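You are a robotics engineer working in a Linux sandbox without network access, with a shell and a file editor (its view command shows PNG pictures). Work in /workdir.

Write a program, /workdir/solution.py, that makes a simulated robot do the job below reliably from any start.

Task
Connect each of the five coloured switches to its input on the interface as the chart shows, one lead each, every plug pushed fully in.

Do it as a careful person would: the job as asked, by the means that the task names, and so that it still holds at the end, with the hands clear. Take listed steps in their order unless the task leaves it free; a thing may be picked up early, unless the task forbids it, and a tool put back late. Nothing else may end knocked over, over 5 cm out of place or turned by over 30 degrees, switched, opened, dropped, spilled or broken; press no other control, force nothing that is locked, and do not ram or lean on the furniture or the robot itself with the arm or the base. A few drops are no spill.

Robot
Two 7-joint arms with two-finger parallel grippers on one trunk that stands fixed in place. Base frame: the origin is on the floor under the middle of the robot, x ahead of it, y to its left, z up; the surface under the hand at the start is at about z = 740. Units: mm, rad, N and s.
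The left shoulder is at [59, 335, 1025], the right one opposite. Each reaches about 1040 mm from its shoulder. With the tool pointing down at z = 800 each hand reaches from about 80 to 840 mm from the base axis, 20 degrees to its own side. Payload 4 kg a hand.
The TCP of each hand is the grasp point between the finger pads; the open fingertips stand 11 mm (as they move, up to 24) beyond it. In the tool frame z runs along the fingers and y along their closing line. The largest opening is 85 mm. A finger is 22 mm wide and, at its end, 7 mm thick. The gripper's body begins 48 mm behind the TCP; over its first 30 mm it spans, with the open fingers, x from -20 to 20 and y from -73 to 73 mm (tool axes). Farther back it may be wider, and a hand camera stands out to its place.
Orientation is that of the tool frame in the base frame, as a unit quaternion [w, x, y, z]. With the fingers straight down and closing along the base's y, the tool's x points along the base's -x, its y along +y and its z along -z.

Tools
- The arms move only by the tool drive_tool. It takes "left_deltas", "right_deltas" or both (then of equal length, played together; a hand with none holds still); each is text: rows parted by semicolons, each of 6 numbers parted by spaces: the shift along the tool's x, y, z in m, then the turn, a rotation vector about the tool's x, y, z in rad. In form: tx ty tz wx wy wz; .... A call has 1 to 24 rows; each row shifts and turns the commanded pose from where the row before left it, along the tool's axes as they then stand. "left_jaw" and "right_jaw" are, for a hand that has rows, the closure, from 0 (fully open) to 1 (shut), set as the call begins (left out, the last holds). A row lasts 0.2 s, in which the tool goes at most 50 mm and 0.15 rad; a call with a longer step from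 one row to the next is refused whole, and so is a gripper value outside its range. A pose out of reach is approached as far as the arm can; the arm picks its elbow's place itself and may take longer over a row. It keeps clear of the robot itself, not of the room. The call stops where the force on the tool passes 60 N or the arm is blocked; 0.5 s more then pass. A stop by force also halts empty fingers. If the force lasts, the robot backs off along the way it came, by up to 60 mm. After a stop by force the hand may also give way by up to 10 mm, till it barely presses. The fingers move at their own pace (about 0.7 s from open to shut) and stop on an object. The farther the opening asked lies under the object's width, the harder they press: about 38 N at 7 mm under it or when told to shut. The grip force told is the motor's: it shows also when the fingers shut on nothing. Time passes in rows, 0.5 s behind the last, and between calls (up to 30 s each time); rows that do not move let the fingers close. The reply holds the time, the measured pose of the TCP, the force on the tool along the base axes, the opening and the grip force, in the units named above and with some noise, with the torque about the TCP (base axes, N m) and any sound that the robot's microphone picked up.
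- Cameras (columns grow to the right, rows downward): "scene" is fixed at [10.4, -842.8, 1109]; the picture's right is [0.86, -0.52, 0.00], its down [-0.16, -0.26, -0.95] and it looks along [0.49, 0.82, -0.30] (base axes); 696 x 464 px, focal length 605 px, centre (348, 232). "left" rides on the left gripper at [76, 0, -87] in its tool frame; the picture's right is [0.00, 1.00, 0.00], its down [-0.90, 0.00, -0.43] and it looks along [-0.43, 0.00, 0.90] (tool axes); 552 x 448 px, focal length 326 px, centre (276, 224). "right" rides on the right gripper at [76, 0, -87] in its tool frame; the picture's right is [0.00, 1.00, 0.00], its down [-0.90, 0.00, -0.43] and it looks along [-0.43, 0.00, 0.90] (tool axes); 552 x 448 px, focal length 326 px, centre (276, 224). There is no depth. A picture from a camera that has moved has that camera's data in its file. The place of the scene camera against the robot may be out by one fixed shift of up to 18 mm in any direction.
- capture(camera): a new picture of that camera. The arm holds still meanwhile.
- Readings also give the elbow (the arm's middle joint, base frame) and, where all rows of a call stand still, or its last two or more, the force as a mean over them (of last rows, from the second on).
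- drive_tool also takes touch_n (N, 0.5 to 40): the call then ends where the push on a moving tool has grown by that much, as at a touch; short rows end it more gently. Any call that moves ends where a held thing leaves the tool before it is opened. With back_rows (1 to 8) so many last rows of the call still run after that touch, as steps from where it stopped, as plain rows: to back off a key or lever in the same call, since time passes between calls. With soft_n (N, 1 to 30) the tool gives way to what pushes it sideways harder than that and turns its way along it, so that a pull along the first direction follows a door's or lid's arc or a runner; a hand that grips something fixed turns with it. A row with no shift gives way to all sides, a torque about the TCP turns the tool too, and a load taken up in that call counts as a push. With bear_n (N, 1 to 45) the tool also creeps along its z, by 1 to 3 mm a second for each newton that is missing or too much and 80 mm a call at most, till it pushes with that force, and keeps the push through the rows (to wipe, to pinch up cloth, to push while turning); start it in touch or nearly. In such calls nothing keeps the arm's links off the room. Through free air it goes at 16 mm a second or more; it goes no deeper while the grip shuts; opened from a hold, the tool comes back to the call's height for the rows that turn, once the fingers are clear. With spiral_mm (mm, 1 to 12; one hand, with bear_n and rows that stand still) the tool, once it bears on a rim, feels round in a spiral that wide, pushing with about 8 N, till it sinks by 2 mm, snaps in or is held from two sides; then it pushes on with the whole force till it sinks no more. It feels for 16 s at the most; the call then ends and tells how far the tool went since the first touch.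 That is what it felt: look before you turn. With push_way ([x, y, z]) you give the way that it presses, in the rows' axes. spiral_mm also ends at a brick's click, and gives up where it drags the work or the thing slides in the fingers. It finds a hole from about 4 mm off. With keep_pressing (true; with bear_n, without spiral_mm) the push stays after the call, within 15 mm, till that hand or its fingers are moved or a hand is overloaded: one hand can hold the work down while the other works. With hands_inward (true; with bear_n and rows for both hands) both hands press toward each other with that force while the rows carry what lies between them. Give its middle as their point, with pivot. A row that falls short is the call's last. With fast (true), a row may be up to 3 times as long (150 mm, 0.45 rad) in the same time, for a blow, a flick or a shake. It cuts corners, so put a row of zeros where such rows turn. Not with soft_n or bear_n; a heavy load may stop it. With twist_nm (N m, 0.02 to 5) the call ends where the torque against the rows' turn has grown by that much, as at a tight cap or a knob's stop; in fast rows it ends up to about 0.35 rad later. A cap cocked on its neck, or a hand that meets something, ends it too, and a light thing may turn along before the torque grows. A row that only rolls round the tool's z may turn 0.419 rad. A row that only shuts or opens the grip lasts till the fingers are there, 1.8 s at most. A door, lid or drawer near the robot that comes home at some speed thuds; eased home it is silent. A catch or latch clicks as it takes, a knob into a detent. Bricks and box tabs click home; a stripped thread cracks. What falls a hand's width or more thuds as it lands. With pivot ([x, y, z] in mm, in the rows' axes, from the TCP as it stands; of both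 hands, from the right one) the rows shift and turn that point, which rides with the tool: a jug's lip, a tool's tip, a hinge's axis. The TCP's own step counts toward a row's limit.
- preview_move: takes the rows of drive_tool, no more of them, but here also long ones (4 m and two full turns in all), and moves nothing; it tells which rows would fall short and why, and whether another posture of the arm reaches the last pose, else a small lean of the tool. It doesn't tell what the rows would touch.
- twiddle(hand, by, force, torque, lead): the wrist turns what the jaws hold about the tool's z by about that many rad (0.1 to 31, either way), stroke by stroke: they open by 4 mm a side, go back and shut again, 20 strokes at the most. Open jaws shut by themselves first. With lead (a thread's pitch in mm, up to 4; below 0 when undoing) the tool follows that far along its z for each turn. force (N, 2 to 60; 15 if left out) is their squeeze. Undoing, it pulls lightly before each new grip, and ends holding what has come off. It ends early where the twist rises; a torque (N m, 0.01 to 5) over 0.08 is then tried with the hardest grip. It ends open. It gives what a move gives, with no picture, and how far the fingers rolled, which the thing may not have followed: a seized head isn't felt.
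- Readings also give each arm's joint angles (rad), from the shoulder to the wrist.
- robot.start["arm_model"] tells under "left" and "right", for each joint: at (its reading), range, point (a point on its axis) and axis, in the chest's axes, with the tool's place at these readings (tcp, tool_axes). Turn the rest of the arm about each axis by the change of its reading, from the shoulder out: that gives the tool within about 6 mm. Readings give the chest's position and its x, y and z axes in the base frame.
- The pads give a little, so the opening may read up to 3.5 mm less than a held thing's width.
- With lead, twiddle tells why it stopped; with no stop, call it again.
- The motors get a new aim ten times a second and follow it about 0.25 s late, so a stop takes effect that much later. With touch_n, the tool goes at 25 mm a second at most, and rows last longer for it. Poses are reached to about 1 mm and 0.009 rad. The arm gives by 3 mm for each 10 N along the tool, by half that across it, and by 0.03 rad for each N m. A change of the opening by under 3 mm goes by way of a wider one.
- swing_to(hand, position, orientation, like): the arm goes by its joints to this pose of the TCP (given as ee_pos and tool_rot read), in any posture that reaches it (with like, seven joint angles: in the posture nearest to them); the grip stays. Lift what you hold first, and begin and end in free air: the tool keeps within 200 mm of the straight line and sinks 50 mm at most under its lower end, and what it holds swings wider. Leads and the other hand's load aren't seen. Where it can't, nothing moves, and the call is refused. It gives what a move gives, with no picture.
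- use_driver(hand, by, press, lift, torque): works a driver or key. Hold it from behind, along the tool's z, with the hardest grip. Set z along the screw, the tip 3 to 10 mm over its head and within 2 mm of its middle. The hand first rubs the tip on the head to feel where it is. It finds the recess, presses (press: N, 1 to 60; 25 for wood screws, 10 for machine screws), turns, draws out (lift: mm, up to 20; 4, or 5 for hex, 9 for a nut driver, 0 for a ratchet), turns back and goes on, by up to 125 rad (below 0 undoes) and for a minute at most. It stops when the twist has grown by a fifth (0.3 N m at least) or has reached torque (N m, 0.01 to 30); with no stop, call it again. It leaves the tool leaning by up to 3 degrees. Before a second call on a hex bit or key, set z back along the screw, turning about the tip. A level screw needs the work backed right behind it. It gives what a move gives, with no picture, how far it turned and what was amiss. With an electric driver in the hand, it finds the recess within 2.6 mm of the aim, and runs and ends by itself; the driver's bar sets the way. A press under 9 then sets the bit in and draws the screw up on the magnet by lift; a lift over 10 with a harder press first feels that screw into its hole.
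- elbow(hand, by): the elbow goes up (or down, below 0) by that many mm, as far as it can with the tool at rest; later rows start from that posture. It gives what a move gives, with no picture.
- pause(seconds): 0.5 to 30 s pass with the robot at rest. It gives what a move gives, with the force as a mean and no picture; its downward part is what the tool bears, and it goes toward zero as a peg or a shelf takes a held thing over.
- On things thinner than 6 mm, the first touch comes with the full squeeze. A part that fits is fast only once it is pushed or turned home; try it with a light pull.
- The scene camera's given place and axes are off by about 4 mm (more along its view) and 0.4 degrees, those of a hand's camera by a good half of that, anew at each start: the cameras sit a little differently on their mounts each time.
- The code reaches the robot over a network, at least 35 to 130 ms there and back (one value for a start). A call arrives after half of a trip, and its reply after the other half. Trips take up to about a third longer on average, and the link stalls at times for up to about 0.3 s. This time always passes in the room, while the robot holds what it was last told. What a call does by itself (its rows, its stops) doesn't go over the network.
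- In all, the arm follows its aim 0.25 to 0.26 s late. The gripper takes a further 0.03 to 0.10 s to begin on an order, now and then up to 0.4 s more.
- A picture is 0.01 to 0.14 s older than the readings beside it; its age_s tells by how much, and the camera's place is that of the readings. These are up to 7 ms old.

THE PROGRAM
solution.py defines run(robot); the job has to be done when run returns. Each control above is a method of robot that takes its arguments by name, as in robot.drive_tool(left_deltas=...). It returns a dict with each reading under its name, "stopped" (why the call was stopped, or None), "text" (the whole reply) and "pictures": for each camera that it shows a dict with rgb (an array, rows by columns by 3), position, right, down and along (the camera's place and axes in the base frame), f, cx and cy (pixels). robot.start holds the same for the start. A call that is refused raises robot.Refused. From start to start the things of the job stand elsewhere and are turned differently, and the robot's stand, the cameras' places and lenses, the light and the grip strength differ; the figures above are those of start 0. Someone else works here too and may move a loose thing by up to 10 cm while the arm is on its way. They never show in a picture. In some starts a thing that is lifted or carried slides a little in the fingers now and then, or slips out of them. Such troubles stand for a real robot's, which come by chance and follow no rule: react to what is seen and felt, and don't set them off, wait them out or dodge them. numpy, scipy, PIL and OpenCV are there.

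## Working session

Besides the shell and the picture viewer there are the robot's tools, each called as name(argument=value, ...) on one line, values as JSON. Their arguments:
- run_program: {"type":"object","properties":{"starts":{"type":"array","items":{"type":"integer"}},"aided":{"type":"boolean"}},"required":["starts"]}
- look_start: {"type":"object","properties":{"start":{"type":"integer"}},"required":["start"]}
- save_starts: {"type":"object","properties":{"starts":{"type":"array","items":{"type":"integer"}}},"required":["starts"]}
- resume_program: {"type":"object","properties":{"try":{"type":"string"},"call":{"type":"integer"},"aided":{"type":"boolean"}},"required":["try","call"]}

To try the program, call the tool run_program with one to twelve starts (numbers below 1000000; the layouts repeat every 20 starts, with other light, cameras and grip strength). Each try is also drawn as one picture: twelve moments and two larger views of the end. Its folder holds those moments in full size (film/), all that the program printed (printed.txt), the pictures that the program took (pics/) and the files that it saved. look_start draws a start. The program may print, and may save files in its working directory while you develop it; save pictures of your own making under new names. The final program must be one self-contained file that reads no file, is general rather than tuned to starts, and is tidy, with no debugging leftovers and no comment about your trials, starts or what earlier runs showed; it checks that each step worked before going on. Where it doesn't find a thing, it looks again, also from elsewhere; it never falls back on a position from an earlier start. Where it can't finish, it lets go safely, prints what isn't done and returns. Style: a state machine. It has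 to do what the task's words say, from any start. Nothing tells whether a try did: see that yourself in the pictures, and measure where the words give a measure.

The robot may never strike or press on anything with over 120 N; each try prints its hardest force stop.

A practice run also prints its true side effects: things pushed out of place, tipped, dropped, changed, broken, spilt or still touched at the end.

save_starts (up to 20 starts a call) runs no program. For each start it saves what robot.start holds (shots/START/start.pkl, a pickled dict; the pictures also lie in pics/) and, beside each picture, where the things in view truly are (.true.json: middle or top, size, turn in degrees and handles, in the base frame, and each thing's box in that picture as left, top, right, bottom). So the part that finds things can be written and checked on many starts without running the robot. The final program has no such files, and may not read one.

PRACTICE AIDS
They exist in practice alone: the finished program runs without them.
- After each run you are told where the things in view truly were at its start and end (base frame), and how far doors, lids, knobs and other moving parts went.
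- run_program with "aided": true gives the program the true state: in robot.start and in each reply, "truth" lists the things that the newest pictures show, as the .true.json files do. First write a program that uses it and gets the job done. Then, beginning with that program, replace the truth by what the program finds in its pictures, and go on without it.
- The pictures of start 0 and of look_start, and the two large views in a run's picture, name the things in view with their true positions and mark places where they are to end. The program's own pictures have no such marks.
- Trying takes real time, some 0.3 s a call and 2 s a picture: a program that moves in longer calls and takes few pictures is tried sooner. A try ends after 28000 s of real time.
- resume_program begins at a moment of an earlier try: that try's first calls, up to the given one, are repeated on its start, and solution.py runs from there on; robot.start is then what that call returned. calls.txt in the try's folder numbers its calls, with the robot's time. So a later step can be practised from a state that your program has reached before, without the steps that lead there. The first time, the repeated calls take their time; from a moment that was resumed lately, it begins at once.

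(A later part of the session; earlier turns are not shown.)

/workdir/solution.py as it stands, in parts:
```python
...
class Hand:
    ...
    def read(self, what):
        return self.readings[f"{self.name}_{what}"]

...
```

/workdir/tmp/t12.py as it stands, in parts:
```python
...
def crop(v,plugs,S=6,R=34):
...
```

View /workdir/runs/040_start206/film.png

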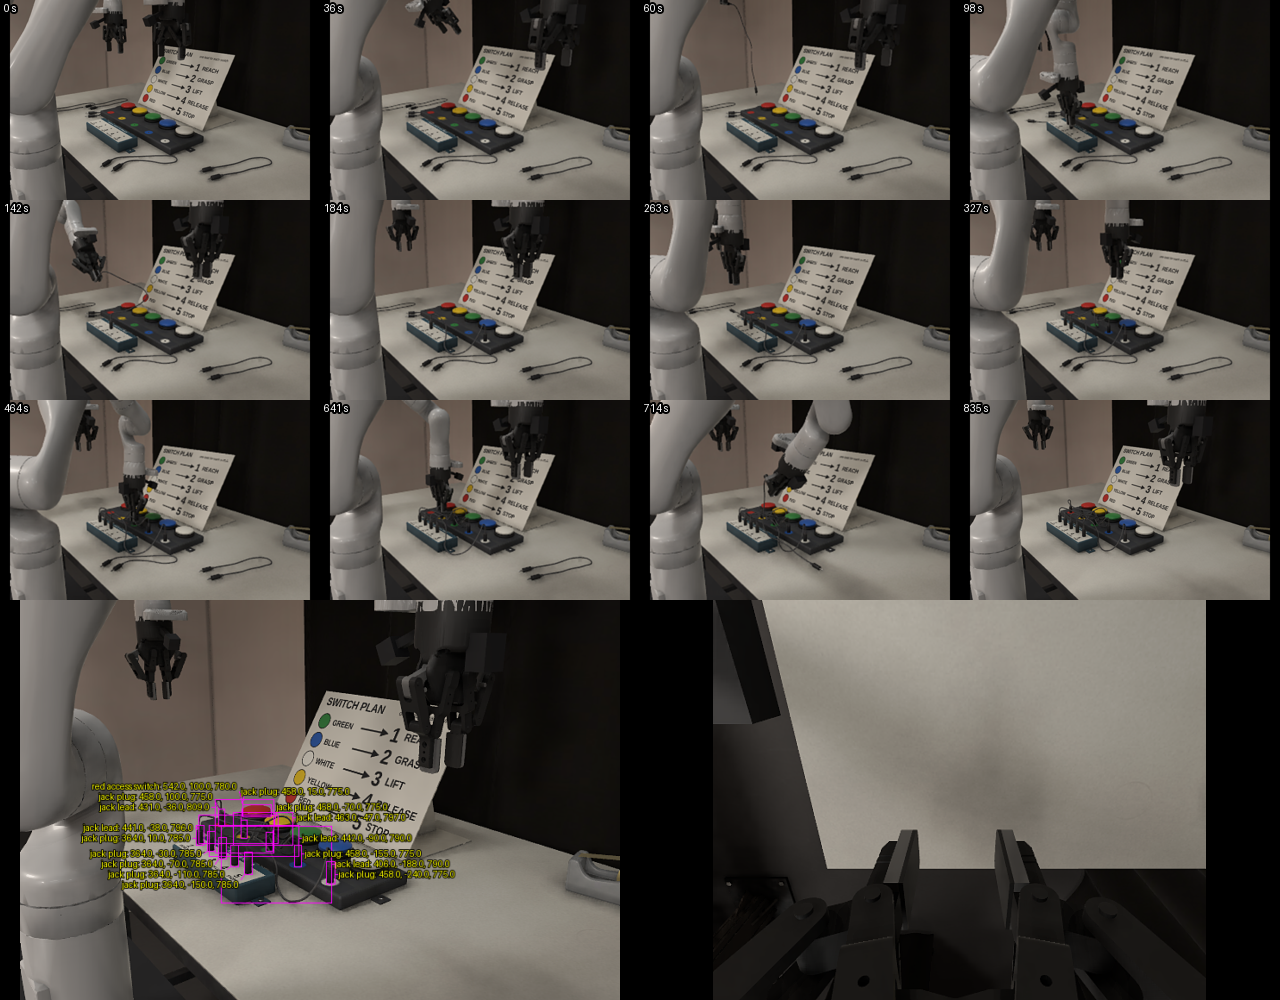

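run_program(starts=[212,213,214,215,216,217,218,219])

```text
start 212: the program ran to its end; ended at 862 s after 471 calls; force stops 0; side effects: none; picture: runs/041_start212/film.png
truly, at the start (base frame, mm): jack lead middle [530.0, 464.0, 742.0]; jack plug middle [413.0, 486.0, 746.0], turned 78.0 degrees; jack plug middle [413.0, 446.0, 746.0], turned 53.0 degrees; jack lead middle [483.0, 400.0, 742.0]; jack lead middle [568.0, 341.0, 742.0]; jack plug middle [446.0, 340.0, 746.0], turned -70.0 degrees; jack plug middle [458.0, 302.0, 746.0], turned 98.0 degrees; jack lead middle [514.0, -264.0, 742.0]; jack plug middle [402.0, -222.0, 746.0], turned 68.0 degrees; jack plug middle [395.0, -261.0, 746.0], turned 49.0 degrees; jack lead middle [401.0, -297.0, 742.0]; jack plug middle [280.0, -304.0, 746.0], turned 111.0 degrees; jack plug middle [303.0, -337.0, 746.0], turned 104.0 degrees; white access switch middle [542.0, -140.0, 780.0], slid to -0.0 (shut 0.0, open 3.0); blue access switch middle [542.0, -55.0, 780.0], slid to -0.0 (shut 0.0, open 3.0); green access switch middle [542.0, 30.0, 780.0], slid to -0.0 (shut 0.0, open 3.0)
truly, at the end (base frame, mm): jack lead middle [429.0, 48.0, 790.0]; jack plug middle [458.0, 30.0, 775.0], turned -129.0 degrees; jack plug middle [364.0, 110.0, 785.0], turned 178.0 degrees; jack lead middle [418.0, -12.0, 791.0]; jack plug middle [458.0, -55.0, 774.0], turned -125.0 degrees; jack plug middle [364.0, 70.0, 785.0], turned 180.0 degrees; jack lead middle [377.0, -85.0, 809.0]; jack plug middle [364.0, 30.0, 785.0], turned 178.0 degrees; jack lead middle [385.0, 49.0, 816.0]; jack plug middle [364.0, -10.0, 785.0], turned 180.0 degrees; jack plug middle [458.0, 115.0, 774.0], turned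 163.0 degrees; jack lead middle [407.0, 78.0, 823.0]; jack plug middle [458.0, 200.0, 775.0], turned -21.0 degrees; jack plug middle [364.0, -50.0, 784.0], turned -179.0 degrees; white access switch middle [542.0, -140.0, 780.0], slid to -0.0 (shut 0.0, open 3.0); red access switch middle [542.0, 200.0, 780.0], slid to -0.0 (shut 0.0, open 3.0)
truly, parts that move: white access switch slides from 0 (shut) to 3 (open) mm: -0 at the start, -0 to -0 on the way, -0 at the end; blue access switch slides from 0 (shut) to 3 (open) mm: -0 at the start, -0 to -0 on the way, -0 at the end; green access switch slides from 0 (shut) to 3 (open) mm: -0 at the start, -0 to -0 on the way, -0 at the end; yellow access switch slides from 0 (shut) to 3 (open) mm: -0 at the start, -0 to -0 on the way, -0 at the end; red access switch slides from 0 (shut) to 3 (open) mm: -0 at the start, -0 to -0 on the way, -0 at the end
chart: {'green': 1, 'blue': 2, 'white': 3, 'yellow': 4, 'red': 5}
all five switches are connected

start 213: the program ran to its end; ended at 1154 s after 605 calls; force stops 0; side effects: none; picture: runs/041_start213/film.png
truly, at the start (base frame, mm): jack lead middle [537.0, 512.0, 743.0]; jack plug middle [425.0, 470.0, 746.0], turned 106.0 degrees; jack plug middle [447.0, 435.0, 746.0], turned 173.0 degrees; jack lead middle [456.0, 429.0, 742.0]; jack plug middle [337.0, 418.0, 746.0], turned 97.0 degrees; jack plug middle [348.0, 379.0, 746.0], turned 80.0 degrees; jack lead middle [451.0, 294.0, 742.0]; jack plug middle [337.0, 316.0, 746.0], turned 75.0 degrees; jack plug middle [331.0, 277.0, 746.0], turned 60.0 degrees; jack lead middle [362.0, -155.0, 742.0]; jack plug middle [254.0, -104.0, 746.0], turned 89.0 degrees; jack plug middle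 [263.0, -143.0, 746.0], turned 85.0 degrees; jack lead middle [415.0, -348.0, 742.0]; jack plug middle [299.0, -376.0, 746.0], turned 103.0 degrees; jack plug middle [315.0, -413.0, 746.0], turned 78.0 degrees; red access switch middle [542.0, 200.0, 780.0], slid to -0.0 (shut 0.0, open 3.0)
truly, at the end (base frame, mm): jack lead middle [387.0, 2.0, 796.0]; jack plug middle [458.0, 30.0, 775.0], turned -19.0 degrees; jack plug middle [364.0, 110.0, 785.0], turned 180.0 degrees; jack lead middle [390.0, -56.0, 798.0]; jack plug middle [458.0, -55.0, 775.0], turned -5.0 degrees; jack plug middle [364.0, 70.0, 785.0], turned 175.0 degrees; jack lead middle [378.0, -99.0, 791.0]; jack plug middle [458.0, -140.0, 774.0], turned -9.0 degrees; jack plug middle [364.0, 30.0, 785.0], turned 176.0 degrees; jack lead middle [449.0, 30.0, 804.0]; jack plug middle [364.0, -10.0, 785.0], turned -179.0 degrees; jack plug middle [458.0, 115.0, 775.0], turned -166.0 degrees; jack lead middle [405.0, 58.0, 818.0]; jack plug middle [364.0, -50.0, 785.0], turned 40.0 degrees; jack plug middle [458.0, 200.0, 775.0], turned -93.0 degrees; white access switch middle [542.0, -140.0, 780.0], slid to -0.0 (shut 0.0, open 3.0)
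truly, parts that move: red access switch slides from 0 (shut) to 3 (open) mm: -0 at the start, -0 to -0 on the way, -0 at the end; blue access switch slides from 0 (shut) to 3 (open) mm: -0 at the start, -0 to -0 on the way, -0 at the end; green access switch slides from 0 (shut) to 3 (open) mm: -0 at the start, -0 to -0 on the way, -0 at the end; yellow access switch slides from 0 (shut) to 3 (open) mm: -0 at the start, -0 to -0 on the way, -0 at the end; white access switch slides from 0 (shut) to 3 (open) mm: -0 at the start, -0 to -0 on the way, -0 at the end
chart: {'green': 1, 'blue': 2, 'white': 3, 'yellow': 4, 'red': 5}
insert: the plug did not go home
insert: the plug did not go home
insert: the plug did not go home
all five switches are connected

start 214: the program ran to its end; ended at 804 s after 459 calls; force stops 0; side effects: none; picture: runs/041_start214/film.png
truly, at the start (base frame, mm): jack lead middle [437.0, 505.0, 742.0]; jack plug middle [318.0, 515.0, 746.0], turned 84.0 degrees; jack plug middle [322.0, 475.0, 746.0], turned 59.0 degrees; jack lead middle [507.0, 436.0, 742.0]; jack plug middle [390.0, 414.0, 746.0], turned 100.0 degrees; jack plug middle [404.0, 376.0, 746.0], turned 75.0 degrees; jack lead middle [490.0, 267.0, 742.0]; jack plug middle [399.0, 275.0, 746.0], turned 39.0 degrees; jack plug middle [377.0, 242.0, 746.0], turned 37.0 degrees; jack lead middle [433.0, -253.0, 742.0]; jack plug middle [321.0, -210.0, 746.0], turned 69.0 degrees; jack plug middle [314.0, -250.0, 746.0], turned 43.0 degrees; jack lead middle [591.0, -428.0, 742.0]; jack plug middle [488.0, -368.0, 746.0], turned 59.0 degrees; jack plug middle [474.0, -406.0, 746.0], turned 34.0 degrees; red access switch middle [592.0, 200.0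, 780.0], slid to -0.0 (shut 0.0, open 3.0)
truly, at the end (base frame, mm): jack lead middle [476.0, 97.0, 801.0]; jack plug middle [508.0, 30.0, 775.0], turned -128.0 degrees; jack plug middle [414.0, 110.0, 785.0], turned -180.0 degrees; jack lead middle [441.0, 30.0, 801.0]; jack plug middle [508.0, -55.0, 775.0], turned 169.0 degrees; jack plug middle [414.0, 70.0, 785.0], turned 180.0 degrees; jack lead middle [486.0, -59.0, 800.0]; jack plug middle [508.0, -140.0, 774.0], turned 161.0 degrees; jack plug middle [414.0, 30.0, 785.0], turned 180.0 degrees; jack lead middle [463.0, 31.0, 802.0]; jack plug middle [414.0, -10.0, 785.0], turned -180.0 degrees; jack plug middle [508.0, 115.0, 775.0], turned 143.0 degrees; jack lead middle [440.0, 59.0, 815.0]; jack plug middle [414.0, -50.0, 785.0], turned 180.0 degrees; jack plug middle [508.0, 200.0, 774.0], turned 101.0 degrees; white access switch middle [592.0, -140.0, 780.0], slid to -0.0 (shut 0.0, open 3.0)
truly, parts that move: red access switch slides from 0 (shut) to 3 (open) mm: -0 at the start, -0 to -0 on the way, -0 at the end; white access switch slides from 0 (shut) to 3 (open) mm: -0 at the start, -0 to -0 on the way, -0 at the end; green access switch slides from 0 (shut) to 3 (open) mm: -0 at the start, -0 to -0 on the way, -0 at the end; yellow access switch slides from 0 (shut) to 3 (open) mm: -0 at the start, -0 to -0 on the way, -0 at the end; blue access switch slides from 0 (shut) to 3 (open) mm: -0 at the start, -0 to -0 on the way, -0 at the end
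chart: {'green': 1, 'blue': 2, 'white': 3, 'yellow': 4, 'red': 5}
all five switches are connected

start 215: the program ran to its end; ended at 842 s after 467 calls; force stops 0; side effects: none; picture: runs/041_start215/film.png
truly, at the start (base frame, mm): jack lead middle [421.0, 390.0, 742.0]; jack plug middle [312.0, 439.0, 746.0], turned 65.0 degrees; jack plug middle [302.0, 400.0, 746.0], turned 40.0 degrees; jack lead middle [526.0, 258.0, 742.0]; jack plug middle [412.0, 293.0, 746.0], turned 72.0 degrees; jack plug middle [407.0, 253.0, 746.0], turned 20.0 degrees; jack lead middle [406.0, 247.0, 743.0]; jack plug middle [305.0, 304.0, 746.0], turned 59.0 degrees; jack plug middle [288.0, 267.0, 746.0], turned -17.0 degrees; jack lead middle [518.0, -290.0, 742.0]; jack plug middle [401.0, -267.0, 746.0], turned 78.0 degrees; jack plug middle [400.0, -307.0, 746.0], turned 53.0 degrees; jack lead middle [381.0, -368.0, 742.0]; jack plug middle [267.0, -334.0, 746.0], turned 73.0 degrees; jack plug middle [262.0, -374.0, 746.0], turned 47.0 degrees; white access switch middle [542.0, -190.0, 780.0], slid to -0.0 (shut 0.0, open 3.0)
truly, at the end (base frame, mm): jack lead middle [428.0, -4.0, 789.0]; jack plug middle [458.0, -20.0, 775.0], turned -123.0 degrees; jack plug middle [364.0, 60.0, 784.0], turned 173.0 degrees; jack lead middle [406.0, -137.0, 789.0]; jack plug middle [458.0, -190.0, 775.0], turned -1.0 degrees; jack plug middle [364.0, -20.0, 785.0], turned -175.0 degrees; jack lead middle [423.0, -61.0, 793.0]; jack plug middle [458.0, -105.0, 775.0], turned -118.0 degrees; jack plug middle [364.0, 20.0, 785.0], turned 172.0 degrees; jack lead middle [438.0, 0.0, 793.0]; jack plug middle [458.0, 65.0, 775.0], turned 153.0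 degrees; jack plug middle [364.0, -60.0, 785.0], turned 172.0 degrees; jack lead middle [430.0, 16.0, 811.0]; jack plug middle [364.0, -100.0, 785.0], turned 173.0 degrees; jack plug middle [458.0, 150.0, 775.0], turned 120.0 degrees; red access switch middle [542.0, 150.0, 780.0], slid to -0.0 (shut 0.0, open 3.0)
truly, parts that move: white access switch slides from 0 (shut) to 3 (open) mm: -0 at the start, -0 to -0 on the way, -0 at the end; green access switch slides from 0 (shut) to 3 (open) mm: -0 at the start, -0 to -0 on the way, -0 at the end; yellow access switch slides from 0 (shut) to 3 (open) mm: -0 at the start, -0 to -0 on the way, -0 at the end; blue access switch slides from 0 (shut) to 3 (open) mm: -0 at the start, -0 to -0 on the way, -0 at the end; red access switch slides from 0 (shut) to 3 (open) mm: -0 at the start, -0 to -0 on the way, -0 at the end
chart: {'green': 1, 'blue': 2, 'white': 3, 'yellow': 4, 'red': 5}
all five switches are connected

start 216: the program ran to its end; ended at 836 s after 465 calls; force stops 0; side effects: none; picture: runs/041_start216/film.png
truly, at the start (base frame, mm): jack lead middle [497.0, 365.0, 742.0]; jack plug middle [393.0, 423.0, 746.0], turned 60.0 degrees; jack plug middle [380.0, 386.0, 746.0], turned 35.0 degrees; jack lead middle [600.0, 274.0, 742.0]; jack plug middle [482.0, 295.0, 746.0], turned 81.0 degrees; jack plug middle [482.0, 255.0, 746.0], turned 54.0 degrees; jack lead middle [451.0, 275.0, 742.0]; jack plug middle [342.0, 226.0, 746.0], turned 113.0 degrees; jack plug middle [364.0, 192.0, 746.0], turned 88.0 degrees; jack lead middle [627.0, -405.0, 742.0]; jack plug middle [516.0, -360.0, 746.0], turned 67.0 degrees; jack plug middle [508.0, -399.0, 746.0], turned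 42.0 degrees; jack lead middle [597.0, -491.0, 742.0]; jack plug middle [482.0, -458.0, 746.0], turned 73.0 degrees; jack plug middle [478.0, -497.0, 746.0], turned 48.0 degrees; white access switch middle [592.0, -240.0, 780.0], slid to -0.0 (shut 0.0, open 3.0)
truly, at the end (base frame, mm): jack lead middle [464.0, -7.0, 788.0]; jack plug middle [508.0, -70.0, 775.0], turned -125.0 degrees; jack plug middle [414.0, 10.0, 785.0], turned 177.0 degrees; jack lead middle [455.0, -74.0, 803.0]; jack plug middle [414.0, -30.0, 785.0], turned -180.0 degrees; jack plug middle [508.0, -155.0, 775.0], turned 147.0 degrees; jack lead middle [438.0, -130.0, 806.0]; jack plug middle [508.0, -240.0, 775.0], turned -109.0 degrees; jack plug middle [414.0, -70.0, 785.0], turned 169.0 degrees; jack lead middle [446.0, -72.0, 810.0]; jack plug middle [414.0, -110.0, 785.0], turned 172.0 degrees; jack plug middle [508.0, 15.0, 775.0], turned -166.0 degrees; jack lead middle [464.0, -25.0, 819.0]; jack plug middle [414.0, -150.0, 785.0], turned -171.0 degrees; jack plug middle [508.0, 100.0, 774.0], turned 153.0 degrees; red access switch middle [592.0, 100.0, 780.0], slid to -0.0 (shut 0.0, open 3.0)
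truly, parts that move: white access switch slides from 0 (shut) to 3 (open) mm: -0 at the start, -0 to -0 on the way, -0 at the end; yellow access switch slides from 0 (shut) to 3 (open) mm: -0 at the start, -0 to -0 on the way, -0 at the end; blue access switch slides from 0 (shut) to 3 (open) mm: -0 at the start, -0 to -0 on the way, -0 at the end; red access switch slides from 0 (shut) to 3 (open) mm: -0 at the start, -0 to -0 on the way, -0 at the end; green access switch slides from 0 (shut) to 3 (open) mm: -0 at the start, -0 to -0 on the way, -0 at the end
chart: {'green': 1, 'blue': 2, 'white': 3, 'yellow': 4, 'red': 5}
all five switches are connected

start 217: the program ran to its end; ended at 769 s after 434 calls; force stops 0; side effects: none; picture: runs/041_start217/film.png
truly, at the start (base frame, mm): jack lead middle [595.0, 237.0, 742.0]; jack plug middle [482.0, 276.0, 746.0], turned 70.0 degrees; jack plug middle [476.0, 236.0, 746.0], turned 45.0 degrees; jack lead middle [424.0, 139.0, 742.0]; jack plug middle [317.0, 147.0, 746.0], turned 61.0 degrees; jack plug middle [306.0, 108.0, 746.0], turned 57.0 degrees; jack lead middle [424.0, 61.0, 742.0]; jack plug middle [343.0, 51.0, 746.0], turned 43.0 degrees; jack plug middle [324.0, 16.0, 746.0], turned 37.0 degrees; jack lead middle [543.0, -382.0, 742.0]; jack plug middle [431.0, -335.0, 746.0], turned 74.0 degrees; jack plug middle [426.0, -375.0, 746.0], turned 68.0 degrees; jack lead middle [436.0, -399.0, 742.0]; jack plug middle [334.0, -350.0, 746.0], turned 101.0 degrees; jack plug middle [354.0, -384.0, 746.0], turned 83.0 degrees; red access switch middle [592.0, 50.0, 780.0], slid to -0.0 (shut 0.0, open 3.0)
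truly, at the end (base frame, mm): jack lead middle [470.0, -80.0, 802.0]; jack plug middle [508.0, -120.0, 775.0], turned -121.0 degrees; jack plug middle [414.0, -40.0, 785.0], turned 178.0 degrees; jack lead middle [457.0, -219.0, 790.0]; jack plug middle [508.0, -290.0, 775.0], turned -145.0 degrees; jack plug middle [414.0, -120.0, 784.0], turned 179.0 degrees; jack lead middle [408.0, -179.0, 818.0]; jack plug middle [414.0, -80.0, 784.0], turned 178.0 degrees; jack plug middle [508.0, -205.0, 775.0], turned 166.0 degrees; jack lead middle [438.0, -88.0, 816.0]; jack plug middle [414.0, -200.0, 785.0], turned 179.0 degrees; jack plug middle [508.0, 50.0, 775.0], turned -167.0 degrees; jack lead middle [504.0, -124.0, 796.0]; jack plug middle [414.0, -160.0, 785.0], turned -178.0 degrees; jack plug middle [508.0, -35.0, 774.0], turned -178.0 degrees; red access switch middle [592.0, 50.0, 780.0], slid to -0.0 (shut 0.0, open 3.0)
truly, parts that move: red access switch slides from 0 (shut) to 3 (open) mm: -0 at the start, -0 to -0 on the way, -0 at the end; white access switch slides from 0 (shut) to 3 (open) mm: -0 at the start, -0 to -0 on the way, -0 at the end; yellow access switch slides from 0 (shut) to 3 (open) mm: -0 at the start, -0 to -0 on the way, -0 at the end; blue access switch slides from 0 (shut) to 3 (open) mm: -0 at the start, -0 to -0 on the way, -0 at the end; green access switch slides from 0 (shut) to 3 (open) mm: -0 at the start, -0 to -0 on the way, -0 at the end
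chart: {'green': 1, 'blue': 2, 'white': 3, 'yellow': 4, 'red': 5}
all five switches are connected

start 218: the program ran to its end; ended at 801 s after 475 calls; force stops 0; side effects: none; picture: runs/041_start218/film.png
truly, at the start (base frame, mm): jack lead middle [559.0, 492.0, 742.0]; jack plug middle [445.0, 457.0, 746.0], turned 106.0 degrees; jack plug middle [463.0, 421.0, 746.0], turned 81.0 degrees; jack lead middle [519.0, 262.0, 742.0]; jack plug middle [427.0, 337.0, 746.0], turned 52.0 degrees; jack plug middle [406.0, 303.0, 746.0], turned 35.0 degrees; jack lead middle [366.0, 216.0, 742.0]; jack plug middle [260.0, 162.0, 746.0], turned 117.0 degrees; jack plug middle [284.0, 130.0, 746.0], turned 91.0 degrees; jack lead middle [380.0, -342.0, 742.0]; jack plug middle [271.0, -294.0, 746.0], turned 66.0 degrees; jack plug middle [262.0, -333.0, 746.0], turned 41.0 degrees; jack lead middle [403.0, -436.0, 742.0]; jack plug middle [285.0, -416.0, 746.0], turned 80.0 degrees; jack plug middle [285.0, -456.0, 746.0], turned 54.0 degrees; white access switch middle [542.0, -190.0, 780.0], slid to -0.0 (shut 0.0, open 3.0)
truly, at the end (base frame, mm): jack lead middle [380.0, -29.0, 805.0]; jack plug middle [458.0, -20.0, 775.0], turned -21.0 degrees; jack plug middle [364.0, 60.0, 785.0], turned -178.0 degrees; jack lead middle [420.0, -60.0, 789.0]; jack plug middle [458.0, -105.0, 775.0], turned -133.0 degrees; jack plug middle [364.0, 20.0, 785.0], turned -177.0 degrees; jack lead middle [383.0, -128.0, 820.0]; jack plug middle [364.0, -20.0, 785.0], turned -178.0 degrees; jack plug middle [458.0, -190.0, 775.0], turned 172.0 degrees; jack lead middle [410.0, -26.0, 809.0]; jack plug middle [364.0, -60.0, 785.0], turned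 180.0 degrees; jack plug middle [458.0, 65.0, 775.0], turned -178.0 degrees; jack lead middle [420.0, 16.0, 821.0]; jack plug middle [364.0, -100.0, 785.0], turned -180.0 degrees; jack plug middle [458.0, 150.0, 775.0], turned 146.0 degrees; red access switch middle [542.0, 150.0, 780.0], slid to -0.0 (shut 0.0, open 3.0)
truly, parts that move: white access switch slides from 0 (shut) to 3 (open) mm: -0 at the start, -0 to -0 on the way, -0 at the end; green access switch slides from 0 (shut) to 3 (open) mm: -0 at the start, -0 to -0 on the way, -0 at the end; yellow access switch slides from 0 (shut) to 3 (open) mm: -0 at the start, -0 to -0 on the way, -0 at the end; blue access switch slides from 0 (shut) to 3 (open) mm: -0 at the start, -0 to -0 on the way, -0 at the end; red access switch slides from 0 (shut) to 3 (open) mm: -0 at the start, -0 to -0 on the way, -0 at the end
chart: {'green': 1, 'blue': 2, 'white': 3, 'yellow': 4, 'red': 5}
all five switches are connected

start 219: the program ran to its end; ended at 819 s after 467 calls; force stops 0; side effects: none; picture: runs/041_start219/film.png
truly, at the start (base frame, mm): jack lead middle [592.0, 388.0, 742.0]; jack plug middle [480.0, 429.0, 746.0], turned 69.0 degrees; jack plug middle [473.0, 390.0, 746.0], turned 44.0 degrees; jack lead middle [417.0, 261.0, 742.0]; jack plug middle [337.0, 350.0, 746.0], turned 41.0 degrees; jack plug middle [312.0, 318.0, 746.0], turned 15.0 degrees; jack lead middle [455.0, 190.0, 754.0]; jack plug middle [341.0, 220.0, 746.0], turned 83.0 degrees; jack plug middle [338.0, 180.0, 746.0], turned -40.0 degrees; jack lead middle [591.0, -375.0, 742.0]; jack plug middle [483.0, -324.0, 746.0], turned 64.0 degrees; jack plug middle [472.0, -362.0, 746.0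], turned 39.0 degrees; jack lead middle [485.0, -428.0, 742.0]; jack plug middle [366.0, -417.0, 746.0], turned 84.0 degrees; jack plug middle [369.0, -457.0, 746.0], turned 59.0 degrees; red access switch middle [592.0, 150.0, 780.0], slid to -0.0 (shut 0.0, open 3.0)
truly, at the end (base frame, mm): jack lead middle [477.0, 47.0, 801.0]; jack plug middle [508.0, -20.0, 775.0], turned -122.0 degrees; jack plug middle [414.0, 60.0, 785.0], turned 178.0 degrees; jack lead middle [453.0, -26.0, 804.0]; jack plug middle [414.0, 20.0, 785.0], turned 180.0 degrees; jack plug middle [508.0, -105.0, 775.0], turned 167.0 degrees; jack lead middle [447.0, -110.0, 802.0]; jack plug middle [508.0, -190.0, 775.0], turned 172.0 degrees; jack plug middle [414.0, -20.0, 785.0], turned -179.0 degrees; jack lead middle [440.0, -21.0, 811.0]; jack plug middle [414.0, -60.0, 785.0], turned 179.0 degrees; jack plug middle [508.0, 65.0, 775.0], turned -177.0 degrees; jack lead middle [444.0, 17.0, 816.0]; jack plug middle [414.0, -100.0, 785.0], turned -167.0 degrees; jack plug middle [508.0, 150.0, 775.0], turned -163.0 degrees; red access switch middle [592.0, 150.0, 780.0], slid to -0.0 (shut 0.0, open 3.0)
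truly, parts that move: red access switch slides from 0 (shut) to 3 (open) mm: -0 at the start, -0 to -0 on the way, -0 at the end; blue access switch slides from 0 (shut) to 3 (open) mm: -0 at the start, -0 to -0 on the way, -0 at the end; green access switch slides from 0 (shut) to 3 (open) mm: -0 at the start, -0 to -0 on the way, -0 at the end; yellow access switch slides from 0 (shut) to 3 (open) mm: -0 at the start, -0 to -0 on the way, -0 at the end; white access switch slides from 0 (shut) to 3 (open) mm: -0 at the start, -0 to -0 on the way, -0 at the end
chart: {'green': 1, 'blue': 2, 'white': 3, 'yellow': 4, 'red': 5}
insert: the plug did not go home
all five switches are connected
```

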